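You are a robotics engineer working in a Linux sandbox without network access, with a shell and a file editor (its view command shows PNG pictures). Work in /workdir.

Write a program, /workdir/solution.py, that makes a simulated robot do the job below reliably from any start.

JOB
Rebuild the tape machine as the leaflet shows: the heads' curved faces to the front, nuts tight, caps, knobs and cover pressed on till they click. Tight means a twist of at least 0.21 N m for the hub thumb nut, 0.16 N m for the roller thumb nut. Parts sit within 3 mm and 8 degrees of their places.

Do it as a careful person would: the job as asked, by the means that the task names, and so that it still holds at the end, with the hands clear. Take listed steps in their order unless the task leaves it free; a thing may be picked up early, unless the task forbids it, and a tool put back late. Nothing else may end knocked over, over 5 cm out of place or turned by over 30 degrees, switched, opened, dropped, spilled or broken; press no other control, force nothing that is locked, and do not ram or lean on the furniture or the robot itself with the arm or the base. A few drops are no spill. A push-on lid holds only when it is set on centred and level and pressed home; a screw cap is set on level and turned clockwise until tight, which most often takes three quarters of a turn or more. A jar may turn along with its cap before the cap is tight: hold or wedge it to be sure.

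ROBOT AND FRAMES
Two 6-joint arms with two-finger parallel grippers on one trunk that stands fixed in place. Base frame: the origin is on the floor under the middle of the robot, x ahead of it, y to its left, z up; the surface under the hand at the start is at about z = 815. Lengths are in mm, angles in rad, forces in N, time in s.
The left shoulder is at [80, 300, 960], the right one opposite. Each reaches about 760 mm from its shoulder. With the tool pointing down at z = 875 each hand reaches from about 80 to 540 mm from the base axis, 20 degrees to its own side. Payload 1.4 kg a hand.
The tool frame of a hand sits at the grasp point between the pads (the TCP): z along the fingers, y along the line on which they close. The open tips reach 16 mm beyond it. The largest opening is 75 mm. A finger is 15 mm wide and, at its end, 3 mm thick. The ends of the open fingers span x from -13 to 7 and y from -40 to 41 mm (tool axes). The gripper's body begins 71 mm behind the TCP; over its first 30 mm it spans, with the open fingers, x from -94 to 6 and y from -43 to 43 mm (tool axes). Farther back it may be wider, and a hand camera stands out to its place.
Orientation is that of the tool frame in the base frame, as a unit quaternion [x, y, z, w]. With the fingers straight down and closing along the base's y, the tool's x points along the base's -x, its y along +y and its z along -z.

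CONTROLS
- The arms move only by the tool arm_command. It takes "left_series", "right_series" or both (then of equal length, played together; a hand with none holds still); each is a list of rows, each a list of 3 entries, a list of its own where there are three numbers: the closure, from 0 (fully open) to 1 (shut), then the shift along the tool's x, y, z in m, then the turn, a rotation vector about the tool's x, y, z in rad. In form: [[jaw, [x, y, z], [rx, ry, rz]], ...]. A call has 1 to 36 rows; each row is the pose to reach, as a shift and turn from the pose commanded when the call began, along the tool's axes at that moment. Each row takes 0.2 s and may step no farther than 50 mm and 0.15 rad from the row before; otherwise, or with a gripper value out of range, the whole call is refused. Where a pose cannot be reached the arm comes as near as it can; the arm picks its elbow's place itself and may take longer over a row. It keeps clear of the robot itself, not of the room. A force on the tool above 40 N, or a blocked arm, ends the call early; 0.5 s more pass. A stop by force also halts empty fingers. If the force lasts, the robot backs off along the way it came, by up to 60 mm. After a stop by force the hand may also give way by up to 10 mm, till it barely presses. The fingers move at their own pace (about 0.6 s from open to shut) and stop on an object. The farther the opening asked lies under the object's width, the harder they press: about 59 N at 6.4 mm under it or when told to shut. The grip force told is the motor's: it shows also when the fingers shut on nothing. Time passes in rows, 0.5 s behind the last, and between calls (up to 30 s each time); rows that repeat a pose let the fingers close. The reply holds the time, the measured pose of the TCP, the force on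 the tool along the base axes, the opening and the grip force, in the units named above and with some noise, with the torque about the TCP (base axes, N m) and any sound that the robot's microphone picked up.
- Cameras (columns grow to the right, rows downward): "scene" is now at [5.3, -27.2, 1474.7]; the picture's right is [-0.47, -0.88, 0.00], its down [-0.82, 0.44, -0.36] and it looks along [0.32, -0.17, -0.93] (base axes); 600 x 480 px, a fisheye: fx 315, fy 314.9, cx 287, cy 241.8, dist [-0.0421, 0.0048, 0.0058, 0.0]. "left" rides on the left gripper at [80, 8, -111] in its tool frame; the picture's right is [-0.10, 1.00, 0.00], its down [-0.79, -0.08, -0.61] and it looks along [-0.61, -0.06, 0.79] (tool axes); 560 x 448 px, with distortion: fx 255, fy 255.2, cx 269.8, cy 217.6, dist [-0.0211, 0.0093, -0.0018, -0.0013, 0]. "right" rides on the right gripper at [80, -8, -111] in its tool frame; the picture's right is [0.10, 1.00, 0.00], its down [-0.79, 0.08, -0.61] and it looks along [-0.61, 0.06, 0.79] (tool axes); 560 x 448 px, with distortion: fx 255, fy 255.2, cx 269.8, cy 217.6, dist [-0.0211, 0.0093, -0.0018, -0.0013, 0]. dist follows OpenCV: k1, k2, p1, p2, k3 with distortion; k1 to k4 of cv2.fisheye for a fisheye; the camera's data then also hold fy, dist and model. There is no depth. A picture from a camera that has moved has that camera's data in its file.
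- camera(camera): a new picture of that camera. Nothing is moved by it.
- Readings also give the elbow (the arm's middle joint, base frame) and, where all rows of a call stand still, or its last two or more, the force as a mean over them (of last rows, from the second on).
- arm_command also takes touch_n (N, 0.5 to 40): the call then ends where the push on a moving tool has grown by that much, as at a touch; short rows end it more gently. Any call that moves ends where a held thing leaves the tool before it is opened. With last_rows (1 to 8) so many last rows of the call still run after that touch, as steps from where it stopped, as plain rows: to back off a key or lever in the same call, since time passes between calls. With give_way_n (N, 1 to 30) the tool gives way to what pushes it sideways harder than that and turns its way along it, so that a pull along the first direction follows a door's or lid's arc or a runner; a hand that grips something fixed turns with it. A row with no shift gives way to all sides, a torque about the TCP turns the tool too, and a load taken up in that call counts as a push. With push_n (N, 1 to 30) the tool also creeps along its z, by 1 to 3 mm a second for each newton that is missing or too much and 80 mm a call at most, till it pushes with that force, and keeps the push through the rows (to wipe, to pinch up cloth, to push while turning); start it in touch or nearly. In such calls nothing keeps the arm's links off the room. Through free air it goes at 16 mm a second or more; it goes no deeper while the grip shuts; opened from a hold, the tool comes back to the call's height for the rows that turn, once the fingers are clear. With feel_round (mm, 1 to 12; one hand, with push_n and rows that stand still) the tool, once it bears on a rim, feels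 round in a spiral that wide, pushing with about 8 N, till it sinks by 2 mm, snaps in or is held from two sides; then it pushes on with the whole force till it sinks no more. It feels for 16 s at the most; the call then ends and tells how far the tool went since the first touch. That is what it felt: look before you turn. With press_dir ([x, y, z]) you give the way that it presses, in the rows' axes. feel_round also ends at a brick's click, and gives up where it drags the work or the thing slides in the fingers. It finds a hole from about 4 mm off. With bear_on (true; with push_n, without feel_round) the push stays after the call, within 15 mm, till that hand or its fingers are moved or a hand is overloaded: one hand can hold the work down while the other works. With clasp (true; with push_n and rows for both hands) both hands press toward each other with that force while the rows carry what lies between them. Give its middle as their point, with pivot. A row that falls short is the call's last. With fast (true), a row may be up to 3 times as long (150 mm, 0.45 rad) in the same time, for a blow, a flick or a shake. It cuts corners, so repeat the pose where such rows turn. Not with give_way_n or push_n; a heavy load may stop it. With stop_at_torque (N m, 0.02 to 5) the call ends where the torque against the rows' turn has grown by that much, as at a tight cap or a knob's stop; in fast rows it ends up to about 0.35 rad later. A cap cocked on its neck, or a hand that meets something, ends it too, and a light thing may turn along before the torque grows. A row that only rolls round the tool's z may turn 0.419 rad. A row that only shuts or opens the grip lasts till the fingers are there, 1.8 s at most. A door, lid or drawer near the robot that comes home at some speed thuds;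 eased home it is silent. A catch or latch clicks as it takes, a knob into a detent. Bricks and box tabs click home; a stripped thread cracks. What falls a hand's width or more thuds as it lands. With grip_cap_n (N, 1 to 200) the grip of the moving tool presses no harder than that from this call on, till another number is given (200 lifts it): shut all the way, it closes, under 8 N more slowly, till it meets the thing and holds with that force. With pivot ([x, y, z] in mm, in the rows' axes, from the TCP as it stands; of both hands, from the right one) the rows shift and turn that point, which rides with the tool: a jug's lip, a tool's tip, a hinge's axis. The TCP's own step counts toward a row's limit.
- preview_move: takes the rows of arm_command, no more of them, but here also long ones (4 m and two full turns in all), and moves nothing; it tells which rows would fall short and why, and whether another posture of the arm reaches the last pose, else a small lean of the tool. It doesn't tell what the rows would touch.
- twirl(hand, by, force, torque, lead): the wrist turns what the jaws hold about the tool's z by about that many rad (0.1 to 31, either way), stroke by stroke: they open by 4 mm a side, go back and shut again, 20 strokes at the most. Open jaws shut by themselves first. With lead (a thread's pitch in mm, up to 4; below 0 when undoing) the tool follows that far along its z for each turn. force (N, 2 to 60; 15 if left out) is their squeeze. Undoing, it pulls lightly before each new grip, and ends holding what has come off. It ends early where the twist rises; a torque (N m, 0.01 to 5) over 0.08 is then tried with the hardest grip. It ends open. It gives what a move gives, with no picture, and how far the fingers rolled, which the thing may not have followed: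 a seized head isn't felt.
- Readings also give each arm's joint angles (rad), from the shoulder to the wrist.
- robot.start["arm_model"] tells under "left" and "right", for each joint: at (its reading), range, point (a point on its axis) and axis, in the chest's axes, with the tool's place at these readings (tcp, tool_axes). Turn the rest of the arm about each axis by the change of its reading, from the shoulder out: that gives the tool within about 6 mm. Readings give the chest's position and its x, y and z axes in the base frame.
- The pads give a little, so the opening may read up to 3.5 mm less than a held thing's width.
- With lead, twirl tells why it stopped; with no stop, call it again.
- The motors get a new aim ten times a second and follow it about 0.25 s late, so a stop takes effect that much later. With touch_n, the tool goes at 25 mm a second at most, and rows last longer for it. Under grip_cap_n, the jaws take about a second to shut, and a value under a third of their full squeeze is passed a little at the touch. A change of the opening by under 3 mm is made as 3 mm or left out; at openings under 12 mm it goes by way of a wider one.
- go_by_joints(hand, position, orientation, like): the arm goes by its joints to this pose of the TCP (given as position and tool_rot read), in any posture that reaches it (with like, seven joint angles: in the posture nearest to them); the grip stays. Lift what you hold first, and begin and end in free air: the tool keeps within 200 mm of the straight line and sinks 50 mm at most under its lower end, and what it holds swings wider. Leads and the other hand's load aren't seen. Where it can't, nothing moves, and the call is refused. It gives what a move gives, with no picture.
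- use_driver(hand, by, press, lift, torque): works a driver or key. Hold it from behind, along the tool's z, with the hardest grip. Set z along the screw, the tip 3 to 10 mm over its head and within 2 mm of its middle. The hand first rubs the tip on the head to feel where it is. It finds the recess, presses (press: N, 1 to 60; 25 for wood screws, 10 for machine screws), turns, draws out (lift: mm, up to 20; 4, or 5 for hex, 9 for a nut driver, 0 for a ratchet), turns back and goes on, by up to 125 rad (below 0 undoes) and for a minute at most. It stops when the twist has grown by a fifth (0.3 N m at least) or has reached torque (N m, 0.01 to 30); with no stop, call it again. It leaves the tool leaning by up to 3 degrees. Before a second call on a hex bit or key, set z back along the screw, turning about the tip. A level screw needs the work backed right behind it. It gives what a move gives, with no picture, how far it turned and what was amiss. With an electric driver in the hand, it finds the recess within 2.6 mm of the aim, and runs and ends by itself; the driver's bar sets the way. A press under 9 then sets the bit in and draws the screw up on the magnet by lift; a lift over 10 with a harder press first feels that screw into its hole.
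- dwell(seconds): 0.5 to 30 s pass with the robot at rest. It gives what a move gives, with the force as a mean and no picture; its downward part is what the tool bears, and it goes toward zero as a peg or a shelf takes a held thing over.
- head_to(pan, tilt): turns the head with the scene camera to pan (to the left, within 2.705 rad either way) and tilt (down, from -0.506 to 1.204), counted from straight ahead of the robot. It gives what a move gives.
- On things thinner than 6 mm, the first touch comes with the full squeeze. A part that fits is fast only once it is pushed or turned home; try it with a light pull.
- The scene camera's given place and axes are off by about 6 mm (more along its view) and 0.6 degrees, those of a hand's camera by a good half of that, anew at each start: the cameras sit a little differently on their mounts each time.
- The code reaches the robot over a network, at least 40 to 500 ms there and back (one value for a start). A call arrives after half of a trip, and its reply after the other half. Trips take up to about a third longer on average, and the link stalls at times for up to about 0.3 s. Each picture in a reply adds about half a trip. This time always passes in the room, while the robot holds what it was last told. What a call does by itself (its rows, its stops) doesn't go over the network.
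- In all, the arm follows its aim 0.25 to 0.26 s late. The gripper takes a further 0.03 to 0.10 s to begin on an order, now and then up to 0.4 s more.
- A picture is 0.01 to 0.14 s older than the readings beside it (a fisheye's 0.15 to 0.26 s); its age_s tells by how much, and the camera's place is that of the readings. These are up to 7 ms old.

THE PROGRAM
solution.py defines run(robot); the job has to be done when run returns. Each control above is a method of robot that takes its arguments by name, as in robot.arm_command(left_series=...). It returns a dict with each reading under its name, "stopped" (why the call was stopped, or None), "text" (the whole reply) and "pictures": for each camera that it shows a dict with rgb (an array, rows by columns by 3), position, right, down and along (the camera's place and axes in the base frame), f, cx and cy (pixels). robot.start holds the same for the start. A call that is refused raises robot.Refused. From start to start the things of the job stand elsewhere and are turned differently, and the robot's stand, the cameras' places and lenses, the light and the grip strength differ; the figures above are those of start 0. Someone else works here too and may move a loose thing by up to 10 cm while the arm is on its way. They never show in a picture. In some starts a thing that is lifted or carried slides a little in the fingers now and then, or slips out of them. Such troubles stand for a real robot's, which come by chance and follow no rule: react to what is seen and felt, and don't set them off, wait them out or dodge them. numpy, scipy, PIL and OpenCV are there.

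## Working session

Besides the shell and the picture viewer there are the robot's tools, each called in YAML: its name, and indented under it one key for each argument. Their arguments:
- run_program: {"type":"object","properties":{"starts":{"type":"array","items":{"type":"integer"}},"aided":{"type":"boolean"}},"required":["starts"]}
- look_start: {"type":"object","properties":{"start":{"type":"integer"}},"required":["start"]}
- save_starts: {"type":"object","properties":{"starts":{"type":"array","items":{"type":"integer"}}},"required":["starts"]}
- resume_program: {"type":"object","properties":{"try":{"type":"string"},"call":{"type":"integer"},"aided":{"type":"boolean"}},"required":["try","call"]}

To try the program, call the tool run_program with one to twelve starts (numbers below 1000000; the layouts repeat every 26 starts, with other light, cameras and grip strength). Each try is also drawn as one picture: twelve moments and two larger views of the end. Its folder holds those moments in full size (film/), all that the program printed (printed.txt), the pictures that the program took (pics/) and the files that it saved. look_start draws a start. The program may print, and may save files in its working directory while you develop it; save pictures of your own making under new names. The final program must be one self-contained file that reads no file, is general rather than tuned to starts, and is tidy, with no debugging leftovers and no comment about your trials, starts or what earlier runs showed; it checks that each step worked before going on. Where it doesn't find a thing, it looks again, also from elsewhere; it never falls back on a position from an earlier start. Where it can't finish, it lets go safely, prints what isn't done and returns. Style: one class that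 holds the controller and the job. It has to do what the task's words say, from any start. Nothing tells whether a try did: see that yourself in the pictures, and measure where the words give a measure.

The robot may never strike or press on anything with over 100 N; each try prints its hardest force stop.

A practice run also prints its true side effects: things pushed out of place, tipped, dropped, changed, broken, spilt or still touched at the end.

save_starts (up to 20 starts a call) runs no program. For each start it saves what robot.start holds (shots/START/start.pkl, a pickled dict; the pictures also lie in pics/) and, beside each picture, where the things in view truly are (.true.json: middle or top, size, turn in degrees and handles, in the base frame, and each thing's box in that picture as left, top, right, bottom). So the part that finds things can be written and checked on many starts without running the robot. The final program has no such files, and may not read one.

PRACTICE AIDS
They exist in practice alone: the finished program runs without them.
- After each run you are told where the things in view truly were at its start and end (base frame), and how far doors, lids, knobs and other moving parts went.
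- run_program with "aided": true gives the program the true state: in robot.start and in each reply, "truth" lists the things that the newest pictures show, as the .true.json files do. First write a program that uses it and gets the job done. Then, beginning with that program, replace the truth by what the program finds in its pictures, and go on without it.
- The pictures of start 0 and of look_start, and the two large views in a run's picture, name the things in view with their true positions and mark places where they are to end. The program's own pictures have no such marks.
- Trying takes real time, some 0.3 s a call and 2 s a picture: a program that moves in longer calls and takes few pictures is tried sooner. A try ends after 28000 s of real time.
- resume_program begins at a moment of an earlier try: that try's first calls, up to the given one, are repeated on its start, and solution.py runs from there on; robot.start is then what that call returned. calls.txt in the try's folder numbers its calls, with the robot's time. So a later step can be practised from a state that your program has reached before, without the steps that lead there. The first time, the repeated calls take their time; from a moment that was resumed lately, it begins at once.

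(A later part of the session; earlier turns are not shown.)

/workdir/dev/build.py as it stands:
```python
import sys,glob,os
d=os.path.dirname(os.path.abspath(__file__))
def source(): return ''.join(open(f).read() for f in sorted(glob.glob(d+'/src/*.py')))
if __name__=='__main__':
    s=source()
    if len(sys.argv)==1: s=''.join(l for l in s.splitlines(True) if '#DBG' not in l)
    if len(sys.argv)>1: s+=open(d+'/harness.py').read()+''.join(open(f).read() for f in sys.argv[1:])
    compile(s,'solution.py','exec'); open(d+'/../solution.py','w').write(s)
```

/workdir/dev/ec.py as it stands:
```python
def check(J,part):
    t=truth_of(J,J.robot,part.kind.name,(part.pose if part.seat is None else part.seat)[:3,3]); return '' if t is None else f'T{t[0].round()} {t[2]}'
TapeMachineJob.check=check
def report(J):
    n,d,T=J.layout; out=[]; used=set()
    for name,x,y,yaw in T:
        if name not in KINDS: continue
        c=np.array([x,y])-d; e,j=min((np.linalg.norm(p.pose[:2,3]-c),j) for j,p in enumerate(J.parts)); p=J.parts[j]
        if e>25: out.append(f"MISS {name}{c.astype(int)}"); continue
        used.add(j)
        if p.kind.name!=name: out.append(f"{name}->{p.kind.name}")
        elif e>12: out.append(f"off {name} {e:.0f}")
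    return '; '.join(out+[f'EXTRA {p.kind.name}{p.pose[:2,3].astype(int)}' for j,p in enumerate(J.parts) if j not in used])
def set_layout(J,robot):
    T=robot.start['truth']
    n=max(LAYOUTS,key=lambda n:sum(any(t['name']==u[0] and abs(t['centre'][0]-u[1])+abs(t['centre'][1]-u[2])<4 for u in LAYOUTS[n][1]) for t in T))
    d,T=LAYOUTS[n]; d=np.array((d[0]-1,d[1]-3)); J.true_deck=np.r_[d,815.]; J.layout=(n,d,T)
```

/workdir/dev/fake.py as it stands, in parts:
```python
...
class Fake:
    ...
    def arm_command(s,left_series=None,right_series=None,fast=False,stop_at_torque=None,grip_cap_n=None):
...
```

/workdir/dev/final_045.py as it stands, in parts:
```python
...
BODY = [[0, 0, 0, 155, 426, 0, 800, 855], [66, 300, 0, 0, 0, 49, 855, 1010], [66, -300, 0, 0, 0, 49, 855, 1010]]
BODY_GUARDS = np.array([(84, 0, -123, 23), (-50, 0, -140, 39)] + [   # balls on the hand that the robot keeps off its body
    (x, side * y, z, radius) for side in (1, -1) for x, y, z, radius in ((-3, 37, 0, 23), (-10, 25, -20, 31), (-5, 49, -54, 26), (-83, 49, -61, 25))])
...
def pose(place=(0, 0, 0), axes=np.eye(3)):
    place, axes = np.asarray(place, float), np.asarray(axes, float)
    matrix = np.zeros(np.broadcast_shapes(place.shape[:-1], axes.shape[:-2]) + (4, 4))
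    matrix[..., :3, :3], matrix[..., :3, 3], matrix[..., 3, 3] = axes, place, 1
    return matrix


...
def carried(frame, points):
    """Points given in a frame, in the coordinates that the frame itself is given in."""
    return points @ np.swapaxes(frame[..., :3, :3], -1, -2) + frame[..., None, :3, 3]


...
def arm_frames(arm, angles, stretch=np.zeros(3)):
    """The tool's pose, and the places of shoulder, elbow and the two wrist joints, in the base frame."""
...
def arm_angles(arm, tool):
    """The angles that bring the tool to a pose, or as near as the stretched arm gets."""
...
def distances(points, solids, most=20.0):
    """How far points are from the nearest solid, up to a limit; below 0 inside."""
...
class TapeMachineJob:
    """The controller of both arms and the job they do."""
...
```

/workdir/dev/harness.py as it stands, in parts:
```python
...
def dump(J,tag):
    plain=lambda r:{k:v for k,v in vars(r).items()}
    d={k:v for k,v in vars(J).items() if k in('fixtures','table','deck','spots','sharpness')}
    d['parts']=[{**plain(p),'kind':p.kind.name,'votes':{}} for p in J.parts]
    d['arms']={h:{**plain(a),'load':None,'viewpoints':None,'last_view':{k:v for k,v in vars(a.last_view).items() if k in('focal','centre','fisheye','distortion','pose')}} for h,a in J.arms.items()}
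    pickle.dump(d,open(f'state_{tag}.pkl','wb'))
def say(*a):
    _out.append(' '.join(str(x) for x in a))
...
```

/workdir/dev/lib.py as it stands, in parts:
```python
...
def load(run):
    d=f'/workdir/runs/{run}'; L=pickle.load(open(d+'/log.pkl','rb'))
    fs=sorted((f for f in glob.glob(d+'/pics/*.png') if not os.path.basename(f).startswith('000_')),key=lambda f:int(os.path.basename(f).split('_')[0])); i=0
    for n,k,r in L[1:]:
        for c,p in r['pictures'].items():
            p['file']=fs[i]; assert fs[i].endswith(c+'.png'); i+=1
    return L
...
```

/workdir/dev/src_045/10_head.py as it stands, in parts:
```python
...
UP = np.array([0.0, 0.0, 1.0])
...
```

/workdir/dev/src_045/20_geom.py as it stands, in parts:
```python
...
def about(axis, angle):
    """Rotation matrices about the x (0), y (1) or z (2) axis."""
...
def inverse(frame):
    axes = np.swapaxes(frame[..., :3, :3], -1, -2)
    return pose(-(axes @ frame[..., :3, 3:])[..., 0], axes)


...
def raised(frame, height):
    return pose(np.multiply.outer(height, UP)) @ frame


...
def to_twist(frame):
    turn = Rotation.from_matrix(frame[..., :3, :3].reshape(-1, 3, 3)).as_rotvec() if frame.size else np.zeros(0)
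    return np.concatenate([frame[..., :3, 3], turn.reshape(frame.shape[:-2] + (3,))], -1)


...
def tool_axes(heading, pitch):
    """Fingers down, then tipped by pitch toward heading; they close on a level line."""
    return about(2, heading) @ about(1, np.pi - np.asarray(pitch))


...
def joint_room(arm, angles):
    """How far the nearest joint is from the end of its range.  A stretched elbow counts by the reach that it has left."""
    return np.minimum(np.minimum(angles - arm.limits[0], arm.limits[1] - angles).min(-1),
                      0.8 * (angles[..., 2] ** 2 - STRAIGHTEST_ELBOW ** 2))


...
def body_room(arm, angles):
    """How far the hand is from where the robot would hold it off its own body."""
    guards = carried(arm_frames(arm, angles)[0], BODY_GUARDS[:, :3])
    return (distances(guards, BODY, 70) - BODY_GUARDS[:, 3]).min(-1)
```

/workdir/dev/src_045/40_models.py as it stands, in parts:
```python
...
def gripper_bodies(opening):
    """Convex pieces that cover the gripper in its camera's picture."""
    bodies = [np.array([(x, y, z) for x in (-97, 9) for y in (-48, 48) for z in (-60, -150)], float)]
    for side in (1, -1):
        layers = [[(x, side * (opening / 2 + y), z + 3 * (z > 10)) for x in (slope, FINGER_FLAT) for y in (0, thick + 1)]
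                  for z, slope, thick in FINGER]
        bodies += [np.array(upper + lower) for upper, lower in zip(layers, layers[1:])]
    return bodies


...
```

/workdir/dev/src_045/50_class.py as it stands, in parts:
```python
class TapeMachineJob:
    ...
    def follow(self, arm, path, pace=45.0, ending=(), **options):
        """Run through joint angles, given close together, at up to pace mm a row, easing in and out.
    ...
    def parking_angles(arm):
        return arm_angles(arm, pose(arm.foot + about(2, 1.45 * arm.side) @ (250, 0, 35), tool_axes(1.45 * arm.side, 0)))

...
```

View /workdir/dev/m.png

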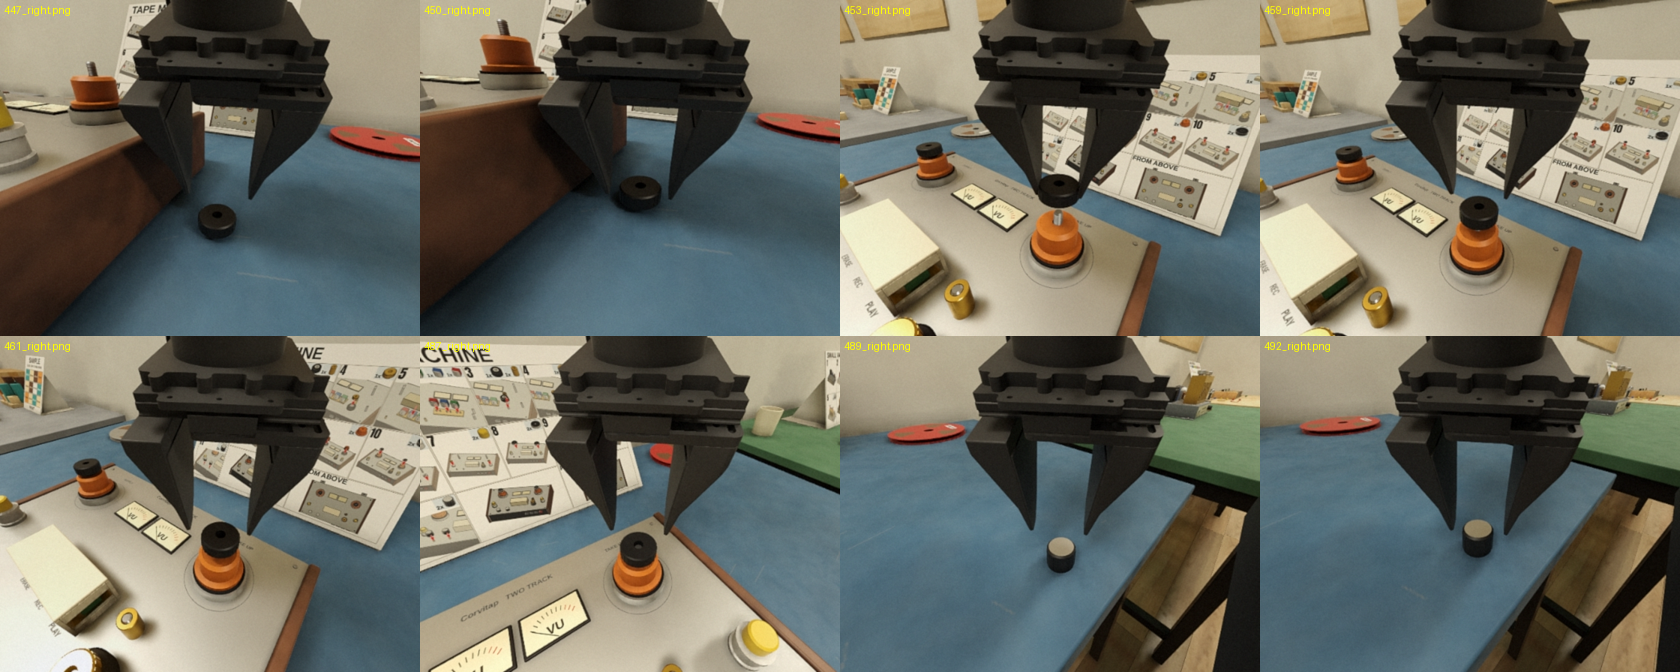

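```bash
cd /workdir/dev; cat src/50_class.py | grep -v '#DBG'
```

```text
class TapeMachineJob:
    """The controller of both arms and the job they do."""

    def __init__(self, robot):
        self.robot = robot
        self.arms = {hand: self.describe_arm(hand) for hand in HANDS}
        self.parts, self.lost = [], set()
        self.fixtures = machine_solids() + [block(0, 0, 2000, 2000, TABLE - 100, TABLE)]
        self.table = self.fixtures[-1]
        self.deck = self.shelf = self.working = self.spots = self.sharpness = self.surveyed = self.bare_panel = None
        self.clicked = False
        self.note_readings(robot.start)
        for arm in self.arms.values():
            arm.aim = arm.told = arm.reading

    # ------------------------------------------------------------------------------------------------------ readings

    def describe_arm(self, hand):
        start = self.robot.start
        model = start["arm_model"][hand]
        used = [0, 1, 3, 4, 5, 6]
        points = np.array(model["point"])[used] + start["chest position"]
        axes = unit(np.array(model["axis"])[used])
        tool = pose(np.add(model["tcp"], start["chest position"]),
                    Rotation.from_matrix(np.transpose(model["tool_axes"])).as_matrix())
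        wrist = points[4] + axes[4] * ((points[5] - points[4]) @ axes[4])
        arm = Record(hand=hand, side=1 if hand == "left" else -1, foot=np.r_[points[0, :2], points[1, 2]],
                     shoulder=np.linalg.norm((points[1] - points[0])[:2]),
                     links=np.linalg.norm(np.diff([*points[1:4], wrist], axis=0), axis=1),
                     hand_offset=(tool[:3, 3] - wrist) @ tool[:3, :3], mount=from_twist(CAMERA_MOUNTS[hand]),
                     base=pose((0, 0, -PANEL_HEIGHT)), errors=0 * ARM_ERRORS, spread=np.diag(ARM_ERRORS ** 2),
                     sightings=[], finger_sightings=[], offset=np.eye(4), jaw=FULL_OPENING, load=None, width=0.0,
                     rows=[], bias=np.eye(4), fell_short=False, viewpoints=None, last_view=None)
        senses = np.sign([axes[0, 2], 1, 1, 1, axes[4] @ np.cross(axes[3], points[3] - wrist), -axes[5] @ tool[:3, 2]])
        ends = np.array(model["range"])[used].T - np.array(model["at"])[used]
        arm.limits = np.sort(arm_angles(arm, tool) + senses * ends, axis=0)
        arm.limits[0, 2] = STRAIGHTEST_ELBOW
        return arm

    def note_readings(self, reply):
        for hand, arm in self.arms.items():
            arm.reading = pose(reply[hand + "_position"], Rotation.from_quat(reply[hand + "_tool_rot"]).as_matrix())
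            arm.angles = arm_angles(arm, arm.reading)
            arm.opening = reply[hand + "_gripper_width"]
            arm.force, arm.moment = np.array(reply[hand + "_contact_force"]), np.array(reply[hand + "_moment"])
        self.clicked |= any(sound in reply["text"].partition("heard")[2] for sound in ("snap", "click"))
        return reply

    @staticmethod
    def tool(arm):
        return arm.offset @ true_tool(arm, arm.angles)

    @staticmethod
    def aimed(arm):
        """Where the tool would truly be if the arm stood just as it was last told."""
        return true_tool(arm, arm_angles(arm, arm.aim))

    @staticmethod
    def relaxed(arm):
        """The pose to ask for to take all strain off the arm."""
        return true_tool(arm, arm.angles)

    def distance_to(self, arm, goal):
        return np.linalg.norm((goal - self.tool(arm))[:3, 3])

    def holder(self):
        return next((arm for arm in self.arms.values() if arm.load), None)

    def held_pose(self, arm):
        return self.tool(arm) @ arm.load.in_hand

    @staticmethod
    def load_points(arm):
        return arm.load and carried(arm.load.in_hand, part_hull(arm.load.kind))

    # -------------------------------------------------------------------------------------------------------- motion

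    def send(self, arm, aims, wait=True, may_stop=False, **options):
        """Play poses of the base frame, one a row.  Without wait they are kept back, to go out with the next ones.

        Returns whether the robot stopped short of their end.
        """
        arm.rows += [(float(1 - arm.jaw / FULL_OPENING), aim) for aim in aims]
        arm.aim = aims[-1]
        while wait and arm.rows:
            twists = to_twist(inverse(arm.told) @ np.array([aim for _, aim in arm.rows[:36]]))
            count = np.argmax(np.r_[np.linalg.norm(twists[:, 3:], axis=1), np.inf] > 2.95)
            rows, arm.rows = arm.rows[:count], arm.rows[count:]
            series = [[jaw, (twist[:3] / 1000).tolist(), twist[3:].tolist()] for (jaw, _), twist in zip(rows, twists)]
            try:
                reply = self.note_readings(self.robot.arm_command(**{arm.hand + "_series": series}, **options))
            except self.robot.Refused as refusal:
                arm.rows, arm.aim = [], arm.told
                raise Trouble(f"a move was refused: {refusal}")
            arm.told = rows[-1][1]
            arm.fell_short |= "out of reach" in reply["text"]
            if reply["stopped"]:
                arm.rows, arm.aim, arm.told = [], arm.reading, arm.reading
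                if may_stop:
                    return True
                raise Trouble(reply["stopped"])
        return False

    def follow(self, arm, path, pace=45.0, ending=(), **options):
        """Run through joint angles, given close together, at up to pace mm a row, easing in and out.

        The ending holds joint angles for rows that follow as they are.
        """
        aims = np.concatenate([[arm.aim], arm_frames(arm, within_reach(arm, path))[0]])
        steps = to_twist(inverse(aims[:-1]) @ aims[1:])
        costs = np.maximum(np.linalg.norm(steps[:, :3], axis=1) / pace,
                           np.linalg.norm(steps[:, 3:], axis=1) / np.minimum(0.4 if options.get("fast") else 0.14, pace / 200))
        covered = np.r_[0, np.cumsum(costs + 1e-9)]
        speeds = np.r_[0.5, np.ones(max(0, int(np.ceil(covered[-1] - 1.35)))), 0.6, 0.25]
        marks = np.interp(np.cumsum(speeds) / speeds.sum() * covered[-1], covered, np.arange(len(covered)))
        index = np.minimum(marks.astype(int), len(steps) - 1)
        rows = aims[index] @ from_twist(steps[index] * (marks - index)[:, None])
        return self.send(arm, np.concatenate([rows, arm_frames(arm, within_reach(arm, np.reshape(ending, (-1, 6))))[0]]), **options)

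    def move_straight(self, arm, goal, pace=25.0, shake=False, **options):
        """With shake, a dying shake at the end frees the joints from their friction."""
        path = angles_for(arm, between(self.aimed(arm), goal, np.linspace(0.1, 1, 10)))
        ending = path[-1] + np.outer([1.5, 1.5, -1.1, -1.1, 0.8, 0.8, -0.5, -0.5, 0.25, 0], DITHER) if shake else ()
        return self.follow(arm, path, pace, ending, **options)

    def note_bias(self, arm):
        """Note by how much the arm's aim lies off its tool, while that stands in free air."""
        arm.bias = self.aimed(arm) @ inverse(self.tool(arm))

    def shift(self, arm, goal, pace=12.0, **options):
        """Move by as much as the tool truly is from a goal."""
        self.note_bias(arm)
        return self.move_straight(arm, arm.bias @ goal, pace, **options)

    def settle(self, arm, goal, tolerance):
        """Bring the tool to a pose in free air, exactly above all in x and y."""
        for attempt in range(4):
            miss = (goal - self.tool(arm))[:3, 3]
            if np.hypot(*miss[:2]) < tolerance and abs(miss[2]) < 4 or attempt == 3:
                return
            self.shift(arm, between(self.tool(arm), goal, 0.8 if attempt else 1.0), shake=True)

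    def set_jaw(self, arm, opening, **options):
        arm.jaw = float(np.clip(opening, 0, FULL_OPENING))
        return self.send(arm, np.array([arm.aim] * 2), **options)

    @staticmethod
    def parking_angles(arm):
        return arm_angles(arm, pose(arm.foot + about(2, 1.45 * arm.side) @ (250, 0, 35), tool_axes(1.45 * arm.side, 0)))

    # ------------------------------------------------------------------------------------------ pictures, calibration

    def take_picture(self, camera):
        picture = self.robot.camera(camera=camera)["pictures"][camera]
        axes = Rotation.from_matrix(np.transpose([picture["right"], picture["down"], picture["along"]])).as_matrix()
        image = np.asarray(picture["rgb"], np.float32)
        return Record(image=image, told=pose(picture["position"], axes), hidden=np.zeros(image.shape[:2], np.uint8),
                      focal=np.array([picture["f"], picture.get("fy", picture["f"])]),
                      centre=np.array([picture["cx"], picture["cy"]]), fisheye=picture.get("model") == "fisheye",
                      distortion=np.array(picture.get("dist", np.zeros(5)), float), located=False, doubt=np.full(3, 10.0), arm=None)

    @staticmethod
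    def camera_pose(arm, angles, errors):
        return true_tool(arm, angles, errors) @ true_mount(arm, errors[..., 16:22])

    def camera_slopes(self, arm, angles):
        """The camera's poses at these readings, and how each moves with each of the arm's errors."""
        nudges = np.vstack([0 * ARM_ERRORS, np.diag(ARM_ERRORS * 1e-3)])
        poses = self.camera_pose(arm, angles[:, None], arm.errors + nudges)
        slopes = to_twist(inverse(poses[:, :1]) @ poses[:, 1:]) / (ARM_ERRORS * 1e-3)[:, None]
        return poses[:, 0], np.swapaxes(slopes, 1, 2)

    @staticmethod
    def play_spread(slopes):
        by_play = slopes[..., 6:12] * JOINT_PLAY
        return by_play @ np.swapaxes(by_play, -1, -2) + np.diag([0.2] * 3 + [0.0007] * 3) ** 2

    def calibrate(self, arm):
        """Fit the arm's errors to all the camera poses that the deck has shown."""
        angles, seen, spreads = (np.reshape([sighting[i] for sighting in arm.sightings], (-1, *shape))
                                 for i, shape in enumerate([(6,), (4, 4), (6, 6)]))
        for _ in range(3):
            poses, slopes = self.camera_slopes(arm, angles)
            misses = to_twist(inverse(poses) @ seen)
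            weights = np.linalg.inv(spreads + self.play_spread(slopes))
            weights /= 1 + (np.einsum("ni,nij,nj->n", misses, weights, misses) * (len(angles) > 6) / 40)[:, None, None]
            information = np.diag(ARM_ERRORS ** -2.0) + np.einsum("nia,nij,njb->ab", slopes, weights, slopes)
            pull = np.einsum("nia,nij,nj->a", slopes, weights, misses) - arm.errors / ARM_ERRORS ** 2
            if arm.finger_sightings:
                mounts, spreads_of_mounts = zip(*arm.finger_sightings)
                weight = np.linalg.inv(np.mean(spreads_of_mounts, 0) + np.diag([0.3] * 3 + [0.002] * 3) ** 2)
                information[16:22, 16:22] += weight
                pull[16:22] += weight @ (np.median(mounts, 0) - arm.errors[16:22])
            arm.spread = np.linalg.inv(information)
            arm.errors = arm.errors + arm.spread @ pull

    def locate(self, view, spread):
        """Correct a view's pose by the deck's edges.  Returns the fit, or None where too little of the deck shows."""
        def deck_for(twist):
            return view.pose @ inverse(from_twist(twist)) @ inverse(view.pose)

        edges, fit = deck_edges(view.pose[:3, 3]), None
        edges = edges[unblocked(edges[:, :3], view.pose[:3, 3], self.solids(fixed=False), 2)]
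        if np.sqrt(np.trace(spread[3:, 3:])) + np.sqrt(np.trace(spread[:3, :3])) / 400 < 0.03:
            fit = fit_edges(view, lambda eye: edges, deck_for, spread * 4)
        if fit is None or fit.seen > 60 and fit.share < 0.6:
            wider = spread + np.diag([2.5] * 3 + [0.006] * 3) ** 2
            fit = fit_edges(view, lambda eye: edges, deck_for, wider * 4, search_edges(view, edges, deck_for, wider))
        fit = fit if fit.hits >= 50 and fit.share >= 0.6 else None
        if fit:
            view.pose = view.pose @ from_twist(fit.values)
        ahead = view.pose[:3, :3] @ np.c_[np.eye(3), np.cross(np.eye(3), 140 * UP).T]
        view.doubt = np.sqrt(np.diag(ahead @ (fit.spread if fit else spread * 4) @ ahead.T))
        view.located = bool(fit) and (view.fisheye or view.doubt.max() < 0.8)
        return fit

    def sight_fingers(self, arm, view):
        """Learn from the fingers' outlines how the camera sits on its hand."""
        view.pose = np.eye(4)
        edges = finger_edges(arm.opening)
        fit = fit_edges(view, lambda eye: edges, lambda errors: inverse(true_mount(arm, errors)),
                        np.diag(ARM_ERRORS[16:22] * 1.3) ** 2, arm.errors[16:22], reaches=(14, 10, 6, 4, 2, 2))
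        if fit.share > 0.7:
            arm.finger_sightings.append((fit.values, fit.spread))
            self.calibrate(arm)

    def look(self, arm):
        """A picture from a hand, with the camera's and the tool's true poses."""
        view = self.take_picture(arm.hand)
        angles = arm_angles(arm, view.told @ inverse(arm.mount))
        if arm.load is None and arm.opening > 30 and len(arm.finger_sightings) < 5:
            self.sight_fingers(arm, view)
        (camera,), (slopes,) = self.camera_slopes(arm, angles[None])
        view.arm, view.pose, view.tool = arm, arm.offset @ camera, arm.offset @ true_tool(arm, angles)
        view.hidden = outlines(view, [carried(view.tool, body) for body in gripper_bodies(arm.opening)], 3)
        if arm.load:
            hull = carried(view.tool @ arm.load.in_hand, part_hull(arm.load.kind))
            view.hidden |= outlines(view, [np.vstack([hull, hull - 6 * UP])], 6)
        expected = view.pose
        fit = self.locate(view, slopes @ arm.spread @ slopes.T + self.play_spread(slopes))
        if fit:
            view.tool = view.pose @ inverse(expected) @ view.tool
            arm.sightings.append((angles, view.pose, np.linalg.inv(fit.information + np.diag([1e-3] * 3 + [10] * 3))))
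            self.calibrate(arm)
        view.angles, view.fit, arm.offset, arm.last_view = angles, fit, view.tool @ inverse(true_tool(arm, angles)), view
        return view

    def look_with_head(self, pan, tilt):
        self.note_readings(self.robot.head_to(pan=float(pan), tilt=float(tilt)))
        self.note_readings(self.robot.dwell(seconds=0.5))
        view = self.take_picture("scene")
        view.pose = view.told if self.deck is None else inverse(self.deck) @ view.told
        return view

    def find_deck(self):
        """Look about for the machine and make its frame the frame of all work."""
        pattern = np.full((76, 116, 3), (55, 100, 140), np.float32)
        for colour, x, y, deep, wide in (((130, 80, 55), 0, 0, 125, 200), ((170, 168, 155), 0, 0, 125, 188),
                                         ((170, 125, 25), -40, 0, 17, 50), ((235, 230, 190), 60, 0, 15, 55)):
            pattern[round(38 + (x - deep) / 4):round(38 + (x + deep) / 4),
                    round(58 + (y - wide) / 4):round(58 + (y + wide) / 4)] = colour
        for pan, tilt in ((0, 0.95), (0.5, 0.95), (-0.5, 0.95), (0, 0.6)):
            view = self.look_with_head(pan, tilt)
            grid, matches = plan_grid((0, -800), (1000, 800), 4, PANEL_HEIGHT), []
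            for turn in np.arange(-0.6, 0.61, 0.04):
                points = grid @ about(2, turn).T
                match = cv2.matchTemplate(sample(view.image, project(view, points)), pattern, cv2.TM_CCOEFF_NORMED)
                row, column = np.unravel_index(np.argmax(match), match.shape)
                matches.append((match.max(), pose(points[row + 38, column + 58], about(2, turn))))
            view.pose = inverse(max(matches, key=lambda match: match[0])[1]) @ view.told
            if self.locate(view, np.diag([8] * 3 + [0.015] * 3) ** 2):
                deck = view.told @ inverse(view.pose)
                self.deck = pose((*deck[:2, 3], PANEL_HEIGHT), about(2, heading_of(deck)))
                for arm in self.arms.values():
                    arm.base = inverse(self.deck)
                self.shelf = self.find_shelf(view)
                self.fixtures.append(self.shelf)
                return
        raise Trouble("the tape machine was not found")

    def find_shelf(self, view):
        """The robot's shelf as a solid, placed by its front edge in a picture."""
        def base_for(values):
            return inverse(self.deck) @ pose(vectors(values[..., 0], 0, 0), about(2, values[..., 1]))

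        front, wide, foot, top = SHELF
        edges = straight_edge((front, -260, top), (front, 260, top), 120, (1, 0, 0))
        fit = max((fit_edges(view, lambda eye: edges, base_for, np.diag([8, 0.015]) ** 2, (x, 0), reaches=(3, 3, 2))
                   for x in (0, -6, 6, -12, 12)), key=lambda fit: fit.hits)
        base = base_for(fit.values * (fit.share > 0.8))
        return block(*base[:2, 3], front, wide, foot - PANEL_HEIGHT, top - PANEL_HEIGHT, heading_of(base))
```

```bash
cd /workdir/dev; cat harness.py | cut -c1-260; for f in e9 e10 e11 e12; do echo "## $f"; cut -c1-240 $f.py | head -14; done; grep -n "SHELF\|def body_room" -A0 src/*.py | cut -c1-200; sed -n '/^def body_room/,/^def /p' src/20_geom.py src/40_models.py; grep -n "camera" ../runs/045_start334/calls.txt | sed -n '85,125p' | tr '\n' ';' | sed 's/ s camera//g'
```

```text
# ===== practice harness (not part of the final program) =====
import pickle, time, traceback
np.set_printoptions(precision=2, suppress=True, linewidth=200)
LIMIT=1900
class TimeUp(BaseException): pass
class Logged:
    def __init__(s, robot):
        s.r, s.start, s.Refused, s.log, s.t = robot, robot.start, robot.Refused, [], 0
        s.real={}; s.t0=time.time(); s.add('start', {}, robot.start)
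    def add(s, n, k, r):
        r = dict(r); r['pictures'] = {c: {**p, 'rgb': None} for c, p in r.get('pictures', {}).items()}
        s.t = r.get('time', s.t); s.last = r
        s.log.append((n, k, r))
    def __getattr__(s, n):
        def f(**k):
            t=time.time(); r = getattr(s.r, n)(**k); s.real[n]=s.real.get(n,0)+time.time()-t; s.add(n, k, r)
            if s.t>LIMIT: raise TimeUp()
            return r
        return f
    def save(s):
        pickle.dump(s.log, open('log.pkl', 'wb')); pickle.dump(_views, open('views.pkl', 'wb'))
_out = []; _views = {}
def _recorded(method):
    def f(J, *a, **k):
        v = method(J, *a, **k); arm = v.arm; v.call = len(J.robot.log) - 1
        _views[v.call] = dict({k: x for k, x in vars(v).items() if k not in ('image', 'hidden', 'arm', 'fit', 'tones')}, hand=arm and arm.hand,
            opening=arm and arm.opening, load=arm and arm.load and (arm.load.kind.name, arm.load.in_hand), deck=J.deck,
            parts=[(p.kind.name, p.pose.copy(), p.seated) for p in J.parts if p.in_hand is None and p.kind],
            shapes=[([p.kind.upright]+FALLEN[p.kind.upright]).index(p.kind) for p in J.parts if p.in_hand is None and p.kind])
        return v
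    return f
TapeMachineJob.look = _recorded(TapeMachineJob.look)
TapeMachineJob.look_with_head = _recorded(TapeMachineJob.look_with_head)
def dump(J,tag):
    plain=lambda r:{k:v for k,v in vars(r).items()}
    d={k:v for k,v in vars(J).items() if k in('fixtures','table','deck','spots','sharpness')}
    d['parts']=[{**plain(p),'kind':p.kind.name,'votes':{}} for p in J.parts]
    d['arms']={h:{**plain(a),'load':None,'viewpoints':None,'last_view':{k:v for k,v in vars(a.last_view).items() if k in('focal','centre','fisheye','distortion','pose')}} for h,a in J.arms.items()}
    pickle.dump(d,open(f'state_{tag}.pkl','wb'))
def say(*a):
    _out.append(' '.join(str(x) for x in a))
def run(robot):
    lg = Logged(robot)
    try:
        experiment(lg)
    except TimeUp: say('TIME UP'); print('time up')
    except Exception:
        say(traceback.format_exc()); print(traceback.format_exc()[-400:])
    finally:
        say('REAL',round(time.time()-lg.t0),{k:round(v) for k,v in lg.real.items()},'cpu',round(time.process_time()),'sim',lg.t); lg.save(); open('out.txt', 'w').write('\n'.join(_out) + '\n')
## e9
def experiment(robot):
    J=TapeMachineJob(robot); set_layout(J,robot); J.get_ready(); say('READY',robot.t,J.layout[0],report(J))
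    try: J.take_stock(*KINDS.values())
    except Trouble as t: say('TROUBLE',t)
    say('STOCK',robot.t,report(J)); dump(J,'ready')
## e10
def experiment(robot):
    global print,LIMIT
    real=print; print=lambda *a:None; LIMIT=1100
    J=TapeMachineJob(robot); set_layout(J,robot); J.get_ready(); say('READY',robot.t,J.layout[0],report(J))
    J.clear_awkward_parts(); dump(J,'ready'); left=[(p.kind.name,p.pose[:2,3].round().tolist()) for p in J.parts if not p.handy]
    for a in J.arms.values(): J.park(a)
    J.look_with_head(np.arctan2(*J.deck[1::-1,3]),1.0); say('END',robot.t,left); real(left)
## e11
CASES=[(n,q,s) for n in ('erase head','record head','playback head') for q,s in ((1,0),(1,1),(1,2),(1,3),(2,None))]
CASES+=[(n,1,None) for n in ('pinch roller','capstan sleeve','guide roller','roller thumb nut','roller cap','hub adaptor','hub thumb nut','level knob')]
CASES+=[(n,2,None) for n in ('roller thumb nut','roller cap','reel table','hub adaptor','hub thumb nut','level knob')]+[('head cover',1,None),('head cover',2,None)]
def truth_near(J,name):
    for _,_,r in J.robot.log[::-1][:8]:
        c=[(tuple((np.array(t['centre'])-J.true_deck).round().astype(int).tolist()),t['yaw'],t['tilt']) for t in r.get('truth') or [] if t['name']==name]
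        if c: return c
def tip_and_leave(J,arm,quarters,panel):
    part,kind,solids,opening=arm.load,arm.load.kind,J.solids(),min(arm.width+14,FULL_OPENING)
    across=part.in_hand[1,:3]; lying=resting(kind,about(1,quarters*QUARTER)@about(2,np.arctan2(across[0],across[1])))
    first=off_the_ground((lying@inverse(part.in_hand))[None],2.5)[0]
    S=J.free_spots(30,solids,J.tool(arm)[:3,3],panel,count=40); spots=pose(S[:,None],about(2,HEADINGS[::2])).reshape(-1,4,4)
    costs=J.rate(arm,spots@first,np.tile(20*UP,(len(spots),1)),opening,solids)+6*((spots[:,2,3]<0)==panel)
    if costs.min()==np.inf: raise Trouble('no spot')
## e12
def full_job(robot):
    global print,LIMIT
    real=print; print=lambda *a:None; LIMIT=2600
    J=J0; J.clear_awkward_parts(); dump(J,'ready'); say('READY',robot.t,J.layout[0],report(J)); bad=[]
    for name,places,height in LEAFLET_STEPS:
        if any(places==b or name=='head cover' and abs(b[0][0]+43)<1 for b in bad): continue
        try: J.do_step(name,places,height)
        except Exception as e:
            say('FAILED',name,e if isinstance(e,Trouble) else traceback.format_exc()); real('FAILED',name,str(e)[:60]); bad.append(places)
            with suppress(Exception): J.recover(None)
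    for a in J.arms.values(): J.park(a)
    J.look_with_head(np.arctan2(*J.deck[1::-1,3]),1.0); say('END',robot.t)
def leave_on(J,name,base,off,rng):
    kind=KINDS[name]; J.take_stock(kind); base=[p for p in J.parts if p.seated and p.kind.name==base][0]
src/10_head.py:108:SHELF = (163, 420, 778, 855)   # under the shoulders: its front, half width, foot and top in the base frame
--
src/20_geom.py:155:def body_room(arm, angles):
--
src/50_class.py:289:        front, wide, foot, top = SHELF
def body_room(arm, angles):
    """How far the hand is from where the robot would hold it off its own body."""
    guards = carried(arm_frames(arm, angles)[0], BODY_GUARDS[:, :3])
    return (distances(guards, BODY, 70) - BODY_GUARDS[:, 3]).min(-1)

# ------------------------------------------------------------------------------------------------------------ solids
# A solid is an upright box with rounded corners: x, y, yaw, half depth, half width, corner radius, foot, top.

def block(x, y, deep, wide, foot, top, yaw=0.0):
348:348 995.3;354:354 1008.9;356:356 1014.2;360:360 1024.6;363:363 1031.3;367:367 1040.5;369:369 1043.6;394:394 1169.1;397:397 1181.0;400:400 1187.9;403:403 1194.4;409:409 1209.1;411:411 1212.4;435:435 1332.5;437:437 1338.8;440:440 1345.3;447:447 1356.8;449:449 1360.0;455:455 1369.7;457:457 1372.8;463:463 1382.7;466:466 1389.3;472:472 1398.9;474:474 1402.1;481:481 1413.6;484:484 1420.4;491:491 1431.6;493:493 1434.7;499:499 1444.4;502:502 1451.0;508:508 1460.4;511:511 1467.2;517:517 1476.7;520:520 1483.1;527:527 1494.1;529:529 1497.2;535:535 1506.7;538:538 1513.4;544:544 1522.9;547:547 1529.3;553:553 1538.8;
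```

```bash
cd /workdir/dev; cat > ../solution.py <<'E'
def run(robot):
    print(robot.start["text"][:1500])
    r=robot.arm_command(right_series=[[0.45,[0,0,0.004*k],[0,0,0]] for k in (1,2,3,3)])
    print(r["text"][:1500])
E
sed -n 100,125p src/10_head.py | cut -c1-170
```

```text
    ("head cover", [(-40, 0)], 0), ("guide roller", GUIDES, 0), ("roller cap", GUIDES, 21), ("reel table", SPINDLES, 0),
    ("hub adaptor", SPINDLES, 14), ("hub thumb nut", SPINDLES, 40), ("level knob", SHAFTS, 2)]
COUNTS = {name: len(places) for name, places, _ in LEAFLET_STEPS}
SEATS = {name: [(*place, height) for place in places] for name, places, height in LEAFLET_STEPS}
COVER = KINDS["head cover"]

# The arms.
FULL_OPENING = 75.0
SHELF = (163, 420, 778, 855)   # under the shoulders: its front, half width, foot and top in the base frame
BODY = [[0, 0, 0, 155, 426, 0, 800, 855], [66, 300, 0, 0, 0, 49, 855, 1010], [66, -300, 0, 0, 0, 49, 855, 1010]]
BODY_GUARDS = np.array([(84, 0, -123, 23), (-50, 0, -140, 39)] + [   # balls on the hand that the robot keeps off its body
    (x, side * y, z, radius) for side in (1, -1) for x, y, z, radius in ((-3, 37, 0, 23), (-10, 25, -20, 31), (-5, 49, -54, 26), (-83, 49, -61, 25))])
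CAMERA_MOUNTS = {"left": (80.2, 8.2, -110.2, -0.4958, -0.5474, 1.6025),
                 "right": (80.2, -8.2, -110.2, -0.5332, -0.4838, 1.4165)}
ARM_ERRORS = np.r_[[12.0] * 3, [0.03] * 3,               # shoulder's place and turn
                   [0.03] * 6,                           # joint zeros
                   [0.006] * 4,                          # sag under the arm's weight
                   [2.5] * 3, [0.005] * 3,               # camera on its mount
                   [0.7] * 3]                            # link lengths
HEADINGS = np.arange(-24, 24) * np.pi / 24
PITCHES = np.arange(-6, 11) / 10
STYLES = sorted((  # ways to grip: leaning sideways, off the middle, high up, with little room round the part, coming in aslant
    Record(lean=lean, shift=shift, shallow=shallow, spare=spare, slant=slant,
           cost=12 * abs(lean) + 3.5 * abs(shift) ** 1.5 + 3 * shallow + (spare < 10) + 0.5 * slant)
    for lean in (0, 0.1, -0.1, 0.2, -0.2, 0.3, -0.3, 0.42, -0.42) for shift in (0, 0.5, -0.5, 1, -1) for shallow in (False, True)
    for spare, slant in ((14, 0), (7, 0), (7, 0.8))), key=lambda style: style.cost)
```

resume_program:
  try: "045_start334"
  call: 439

```text
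start 334: the program ran to its end; ended at 1347 s after 1 calls; force stops 0; side effects: none; picture: runs/046_start334/film.png
truly, at the start (base frame, mm): reel table middle [546.0, 498.0, 747.0], turned -174.0 degrees; hub adaptor middle [643.0, 337.0, 753.0], turned -148.0 degrees; guide roller middle [272.0, 483.0, 750.0], turned 43.0 degrees; reel table middle [646.0, -220.0, 747.0], turned -82.0 degrees; hub adaptor middle [509.0, -206.0, 753.0], turned -82.0 degrees; guide roller middle [376.0, -382.0, 750.0], turned -112.0 degrees; erase head middle [370.0, 384.0, 751.0], turned 72.0 degrees; record head middle [286.0, 310.0, 751.0], turned -67.0 degrees; playback head middle [337.0, 315.0, 751.0], turned -99.0 degrees; capstan sleeve middle [246.0, 244.0, 752.0], turned 95.0 degrees; pinch roller middle [608.0, -74.0, 750.0], turned 30.0 degrees; hub thumb nut middle [564.0, 303.0, 748.0], turned -99.0 degrees; roller cap middle [430.0, 504.0, 747.0], turned -125.0 degrees; level knob middle [336.0, 450.0, 750.0], turned -123.0 degrees; hub thumb nut middle [450.0, -183.0, 748.0], turned -89.0 degrees; roller cap middle [304.0, -248.0, 747.0], turned -119.0 degrees
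truly, at the end (base frame, mm): reel table middle [480.0, 187.0, 822.0], turned 149.0 degrees; hub adaptor middle [480.0, 187.0, 842.0], turned -170.0 degrees; guide roller middle [380.0, 227.0, 825.0], turned -10.0 degrees; reel table middle [480.0, -43.0, 822.0], turned -60.0 degrees; hub adaptor middle [480.0, -43.0, 842.0], turned -60.0 degrees; guide roller middle [379.0, -83.0, 825.0], turned -60.0 degrees; erase head middle [382.0, 106.0, 831.0], turned -89.0 degrees; record head middle [383.0, 72.0, 831.0], turned -89.0 degrees; playback head middle [382.0, 38.0, 831.0], turned -89.0 degrees; capstan sleeve middle [397.0, -16.0, 827.0], turned 139.0 degrees; pinch roller middle [359.0, -22.0, 825.0], turned 45.0 degrees; hub thumb nut middle [480.0, 187.0, 863.0], turned -150.0 degrees; roller cap middle [380.0, 227.0, 843.0], turned -171.0 degrees; level knob middle [336.0, 450.0, 750.0], turned -123.0 degrees; hub thumb nut middle [480.0, -43.0, 863.0], turned -83.0 degrees; roller cap middle [380.0, -83.0, 843.0], turned -96.0 degrees
time: 1344.8
left_position: [88.1, 544.7, 993.3]
left_tool_rot: [-0.665, 0.747, -0.002, -0.001]
left_contact_force: [0.7, 0.1, 0.8]
left_moment: [-0.02, -0.02, 0.01]
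left_gripper_width: 38.9
left_grip_force: 0.0
left_joint angles: [-1.457, 0.075, 0.0, 1.696, 1.377, 1.569, -0.002]
left_elbow: [65.1, 340.0, 1223.0]
right_position: [261.2, -341.9, 775.7]
right_tool_rot: [0.44, 0.884, -0.054, 0.151]
right_contact_force: [-0.5, -0.5, 1.4]
right_moment: [0.0, 0.07, -0.02]
right_gripper_width: 38.9
right_grip_force: 0.1
right_joint angles: [-0.194, 0.028, 0.0, 2.733, 0.115, 1.752, 0.705]
right_elbow: [87.0, -304.9, 1224.1]
right hand out of reach, approached as far as the arm can: row 2 (row 2: the arm would meet the robot's body; short by 3.0 mm and 0.0 rad)
right joints allow a turn about the tool's z of: [1.047, 0.0]
chest position: [0.2, -0.1, 959.9]
chest axes: [[1.0, 0.0, 0.0], [0.0, 1.0, 0.0], [0.0, 0.0, 1.0]]
head pan, tilt: [0.07, 0.949]
time: 1346.5
left_position: [88.1, 544.7, 993.3]
left_tool_rot: [-0.665, 0.747, -0.002, -0.001]
left_contact_force: [0.4, 0.1, 0.2]
left_moment: [-0.02, -0.01, 0.0]
left_gripper_width: 38.9
left_grip_force: 0.0
left_joint angles: [-1.457, 0.075, 0.0, 1.696, 1.377, 1.569, -0.002]
left_elbow: [65.1, 340.0, 1223.0]
right_position: [260.4, -341.5, 775.5]
right_tool_rot: [0.441, 0.883, -0.054, 0.151]
right_contact_force: [0.1, -0.8, 0.5]
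right_moment: [0.0, -0.01, 0.0]
right_gripper_width: 42.0
right_grip_force: 0.1
right_joint angles: [-0.194, 0.026, 0.0, 2.737, 0.112, 1.752, 0.707]
right_elbow: [87.0, -304.9, 1224.1]
right hand out of reach, approached as far as the arm can: row 1 (row 1: the arm would meet the robot's body; short by 4.0 mm and 0.0 rad)
right joints allow a turn about the tool's z of: [1.047, 0.0]
chest position: [0.2, -0.1, 959.9]
chest axes: [[1.0, 0.0, 0.0], [0.0, 1.0, 0.0], [0.0, 0.0, 1.0]]
head pan, tilt: [0.07, 0.949]
```

```bash
cd /workdir/dev; export OMP_NUM_THREADS=1; cp final_045.py ../solution.py; grep -ln "BODY_GUARDS\|robot's body" t*.py | tr '\n' ' '; echo; cat lib.py | head -20 | cut -c1-200; cat > t119.py <<'E'
import pickle,glob,re,numpy as np
from build import source
exec(''.join(l for l in source().splitlines(True) if '#DBG' not in l))
np.set_printoptions(precision=1,suppress=True,linewidth=200)
class R: pass
r=R(); r.start=pickle.load(open('../runs/044_start315/log.pkl','rb'))[0][2]
J=TapeMachineJob(r); arm=J.arms['right']
T=pose([261.2,-341.9,775.7],Rotation.from_quat([0.44,0.884,-0.054,0.151]).as_matrix())
a=arm_angles(arm,T); print(a)
g=carried(T,BODY_GUARDS[:,:3]); print(np.c_[g,distances(g,BODY,70)-BODY_GUARDS[:,3]])
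print(arm_frames(arm,a)[1])
E
python3 t119.py
```

```text
t100.py 
"""offline: the program's code, plus replay of logged runs"""
import build,pickle,glob,json,os
def say(*a): pass
exec(compile(build.source(),'src','exec'))
np.set_printoptions(precision=2,suppress=True,linewidth=200)
def save(n,rgb): cv2.imwrite(n,np.ascontiguousarray(np.clip(rgb,0,255).astype(np.uint8)[...,::-1]))
def load(run):
    d=f'/workdir/runs/{run}'; L=pickle.load(open(d+'/log.pkl','rb'))
    fs=sorted((f for f in glob.glob(d+'/pics/*.png') if not os.path.basename(f).startswith('000_')),key=lambda f:int(os.path.basename(f).split('_')[0])); i=0
    for n,k,r in L[1:]:
        for c,p in r['pictures'].items():
            p['file']=fs[i]; assert fs[i].endswith(c+'.png'); i+=1
    return L
def rgb(p): return cv2.imread(p['file'])[...,::-1]
class Refused(Exception): pass
class Replay:
    Refused=Refused
    def __init__(s,run): s.L=load(run); s.start=s.L[0][2]; s.i=0; s.t=0; s.log=[]
    def __getattr__(s,n):
        def f(**k):
[-0.2  0.   2.5 -2.8 -0.2 -0.7]
[[ 186.6 -249.9  866.    10.4]
 [ 258.9 -348.   924.2   31. ]
 [ 292.3 -321.7  778.    47. ]
 [ 282.3 -329.8  798.7   39. ]
 [ 291.1 -303.6  830.3   44. ]
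 [ 333.8 -361.4  861.5   45. ]
 [ 233.5 -366.7  775.3   47. ]
 [ 242.6 -360.1  796.9   39. ]
 [ 213.3 -363.1  826.7   32.3]
 [ 256.  -420.9  857.8   45. ]]
[[  79.6 -303.9  960. ]
 [  86.7 -305.3 1223.9]
 [ 230.6 -333.7 1018.7]
 [ 249.8 -337.5  947.3]]
```

```bash
cd /workdir/dev; cut -c1-260 t100.py; grep -l "preview_move" *.py | tr '\n' ' '; grep -l "preview_move" ../runs/*/solution.py | head
```

```text
from lib import *
import sys
for run in ('032_start2','032_start28','032_start106'):
    L=load(run); J=state(run)
    for i,(n,k,r) in enumerate(L):
        if n=='arm_command' and "robot's body" in r['text']:
            h=[x for x in k if x.endswith('_series')][0][:-7]; arm=J.arms[h]
            R=pose(r[h+'_position'],Rotation.from_quat(r[h+'_tool_rot']).as_matrix()); a=arm_angles(arm,R); T=true_tool(arm,a)
            g=distances(carried(R,BODY_GUARDS[:,:3]),BODY,100)-BODY_GUARDS[:,3]
            print(run[4:],i,h,'read',R[:3,3].round(),'true',T[:3,3].round(),'z',T[:3,2].round(2),'x',T[:3,0].round(2),'room',body_room(arm,a).round(1),g.round())
e4.py ../runs/013_start2/solution.py
../runs/014_start9/solution.py
```

```bash
cd /workdir/dev; cut -c1-260 e4.py; sed -n '/^def arm_frames/,/^def body_room/p' src/20_geom.py | grep -v '^$'
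```

```text
import re
def experiment(robot):
    J=TapeMachineJob(robot)
    J.move_joints(J.arms['left'],J.parking_angles(J.arms['left']))
    a=J.arms['right']; J.move_joints(a,arm_angles(a,pose((400,-250,980),tool_axes(0,0.1))))
    res=[]; rng=np.random.default_rng(1)
    while len(res)<900:
        y=rng.uniform(-560,330); z=rng.choice([756,756,756,790,830,870,910]); p=rng.uniform(-0.35,0.9); lean=rng.choice([0,0,0,.2,-.2])
        sw=np.arctan2(y+300,160); h=sw+rng.uniform(-2,2); R=tool_axes(h,p)@about(0,lean); jaw=rng.choice([0.7,0.5,0.2])
        if rng.random()<0.6: P=[pose((x,y,z),R) for x in np.linspace(rng.uniform(330,380),130,33)]
        else:
            x=rng.uniform(150,300); P=[pose((x,y,zz),R) for zz in np.linspace(980,752,33)]
        P=np.array(P); q=arm_angles(a,P); ok=joint_room(a,q)>0.05
        if not ok[:12].all(): continue
        n=33 if ok.all() else np.argmin(ok); P=P[:n]
        q0=arm_angles(a,a.aim); qq=arm_angles(a,pose((*P[0,:2,3],980),R))
        poses=np.concatenate([arm_frames(a,np.linspace(q0,qq,4)[1:])[0],P])
        rows=[[jaw,(t[:3]/1000).tolist(),t[3:].tolist()] for t in to_twist(inverse(a.aim)@poses)]
        try: t=robot.r.preview_move(right_series=rows)['text']
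        except robot.Refused as e: say(e); continue
        res.append((jaw,poses,t))
    pickle.dump((res,vars(a)),open('prev.pkl','wb'))
def arm_frames(arm, angles, stretch=np.zeros(3)):
    """The tool's pose, and the places of shoulder, elbow and the two wrist joints, in the base frame."""
    swing = about(2, angles[..., 0])
    slopes = np.cumsum(angles[..., 1:4], -1)
    joints = [arm.foot + swing[..., 0] * arm.shoulder]
    for i, sense in enumerate((1, 1, -1)):
        link = swing @ about(1, slopes[..., i])
        joints.append(joints[-1] + link[..., 2] * sense * (arm.links[i] + stretch[..., i, None]))
    axes = link @ about(0, angles[..., 4]) @ about(2, angles[..., 5]) @ about(1, np.pi)
    return pose(joints[-1] + axes @ arm.hand_offset, axes), np.stack(joints, -2)
def arm_angles(arm, tool):
    """The angles that bring the tool to a pose, or as near as the stretched arm gets."""
    wrist = tool[..., :3, 3] - tool[..., :3, :3] @ arm.hand_offset - arm.foot
    swing = np.arctan2(wrist[..., 1], wrist[..., 0])
    axes = about(2, -swing) @ tool[..., :3, :3] @ about(1, np.pi)
    slope = np.arctan2(axes[..., 0, 2], axes[..., 2, 2])
    upper, fore, last = arm.links
    out = np.hypot(wrist[..., 0], wrist[..., 1]) - arm.shoulder + last * np.sin(slope)
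    high = wrist[..., 2] + last * np.cos(slope)
    elbow = np.arccos(np.clip((out ** 2 + high ** 2 - upper ** 2 - fore ** 2) / (2 * upper * fore), -1, 1))
    shoulder = np.arctan2(out, high) - np.arctan2(fore * np.sin(elbow), upper + fore * np.cos(elbow))
    return np.stack([swing, shoulder, elbow, slope - shoulder - elbow, -np.arcsin(np.clip(axes[..., 1, 2], -1, 1)),
                     np.arctan2(axes[..., 1, 0], axes[..., 1, 1])], -1)
def angle_errors(angles, errors):
    """How far the joints truly stand from their readings: zero offsets, and sag by the levers of the arm's weight."""
    upper, fore, wrist = np.moveaxis(np.sin(np.cumsum(angles[..., 1:4], -1)), -1, 0)
    at_wrist = -2.0 * wrist
    at_elbow = at_wrist + 4.5 * fore
    at_yaw = -np.sin(angles[..., 4]) * np.sqrt(1 - wrist ** 2)
    return errors[..., 6:12] + vectors(0, errors[..., 12] * 0.4 * (at_elbow + 8 * upper - 8),
                                       errors[..., 13] * 0.6 * (at_elbow - 4), errors[..., 14] * at_wrist,
                                       errors[..., 15] * at_yaw, 0)
def arm_base(arm, errors):
    return arm.base @ pose(arm.foot) @ from_twist(errors[..., :6]) @ pose(-arm.foot)
def true_tool(arm, angles, errors=None):
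    """The tool's pose in the deck's frame when the joints read these angles."""
    errors = arm.errors if errors is None else errors
    return arm_base(arm, errors) @ arm_frames(arm, angles + angle_errors(angles, errors), errors[..., 22:25])[0]
def true_mount(arm, errors):
    return pose(errors[..., :3]) @ arm.mount @ from_twist(errors * (0, 0, 0, 1, 1, 1))
def angles_for(arm, tool):
    """The joint readings at which the tool truly has this pose."""
    model = Record(**{**vars(arm), "links": arm.links + arm.errors[22:25]})
    true = arm_angles(model, inverse(arm_base(arm, arm.errors)) @ tool)
    return true - angle_errors(true - angle_errors(true, arm.errors), arm.errors)
def joint_room(arm, angles):
    """How far the nearest joint is from the end of its range.  A stretched elbow counts by the reach that it has left."""
    return np.minimum(np.minimum(angles - arm.limits[0], arm.limits[1] - angles).min(-1),
                      0.8 * (angles[..., 2] ** 2 - STRAIGHTEST_ELBOW ** 2))
def within_reach(arm, angles):
    bent = np.maximum(STRAIGHTEST_ELBOW - angles[..., 2:3], 0)
    return np.clip(angles + bent * (0, -0.49, 1, -0.51, 0, 0), *arm.limits)
def body_room(arm, angles):
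```

```bash
cd /workdir/dev; export OMP_NUM_THREADS=1; cat > e13.py <<'E'
def experiment(robot):
    J=TapeMachineJob(robot)
    for a in J.arms.values(): J.follow(a,np.linspace(a.angles,J.parking_angles(a),25)[1:])
    res=[]; rng=np.random.default_rng(2)
    for hand,count in (('right',700),('left',300)):
        a=J.arms[hand]; J.follow(a,np.linspace(a.angles,arm_angles(a,pose((380,280*a.side,1000),tool_axes(0,0.1))),20)[1:]); n0=len(res)
        T0=pose([261.2,-341.9,775.7],Rotation.from_quat([0.44,0.884,-0.054,0.151]).as_matrix())
        while len(res)<n0+count:
            if hand=='right' and len(res)<60:
                T=pose(rng.normal(0,8,3)*(len(res)>0))@T0@pose(axes=Rotation.from_rotvec(rng.normal(0,0.08,3)*(len(res)>0)).as_matrix()); T=raised(T,-22); jaw=0.48
            else:
                y=a.side*rng.uniform(-300,580); z=rng.choice([750,750,750,770,820,850]); p=rng.uniform(-0.6,1.0); lean=rng.choice([0,0,0,0,.2,-.2,.4,-.4])
                x=rng.uniform(170,360); h=np.arctan2(y-300*a.side,x-80)+rng.uniform(-2.1,2.1); T=pose((x,y,z),tool_axes(h,p)@about(0,lean)); jaw=rng.choice([0.8,0.5,0.2])
            P=pose(np.outer(np.linspace(96,0,33),UP))@T; q=arm_angles(a,P); room=body_room(a,q)
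            if (joint_room(a,q)<0.04).any() or room[:4].min()<14 or room.min()>22: continue
            q0=arm_angles(a,a.aim); qq=arm_angles(a,pose((max(P[0,0,3],300),P[0,1,3],980),P[0,:3,:3]))
            poses=np.concatenate([arm_frames(a,np.linspace(q0,qq,4)[1:])[0],P])
            rows=[[jaw,(t[:3]/1000).tolist(),t[3:].tolist()] for t in to_twist(inverse(a.aim)@poses)]
            try: t=robot.r.preview_move(**{hand+'_series':rows})['text']
            except robot.Refused as e: say(e); continue
            res.append((hand,jaw,poses,t))
        J.follow(a,np.linspace(a.angles,J.parking_angles(a),25)[1:])
    pickle.dump(res,open('prev.pkl','wb'))
E
python3 build.py aid.py ec.py e13.py
```

```text
(no output)
```

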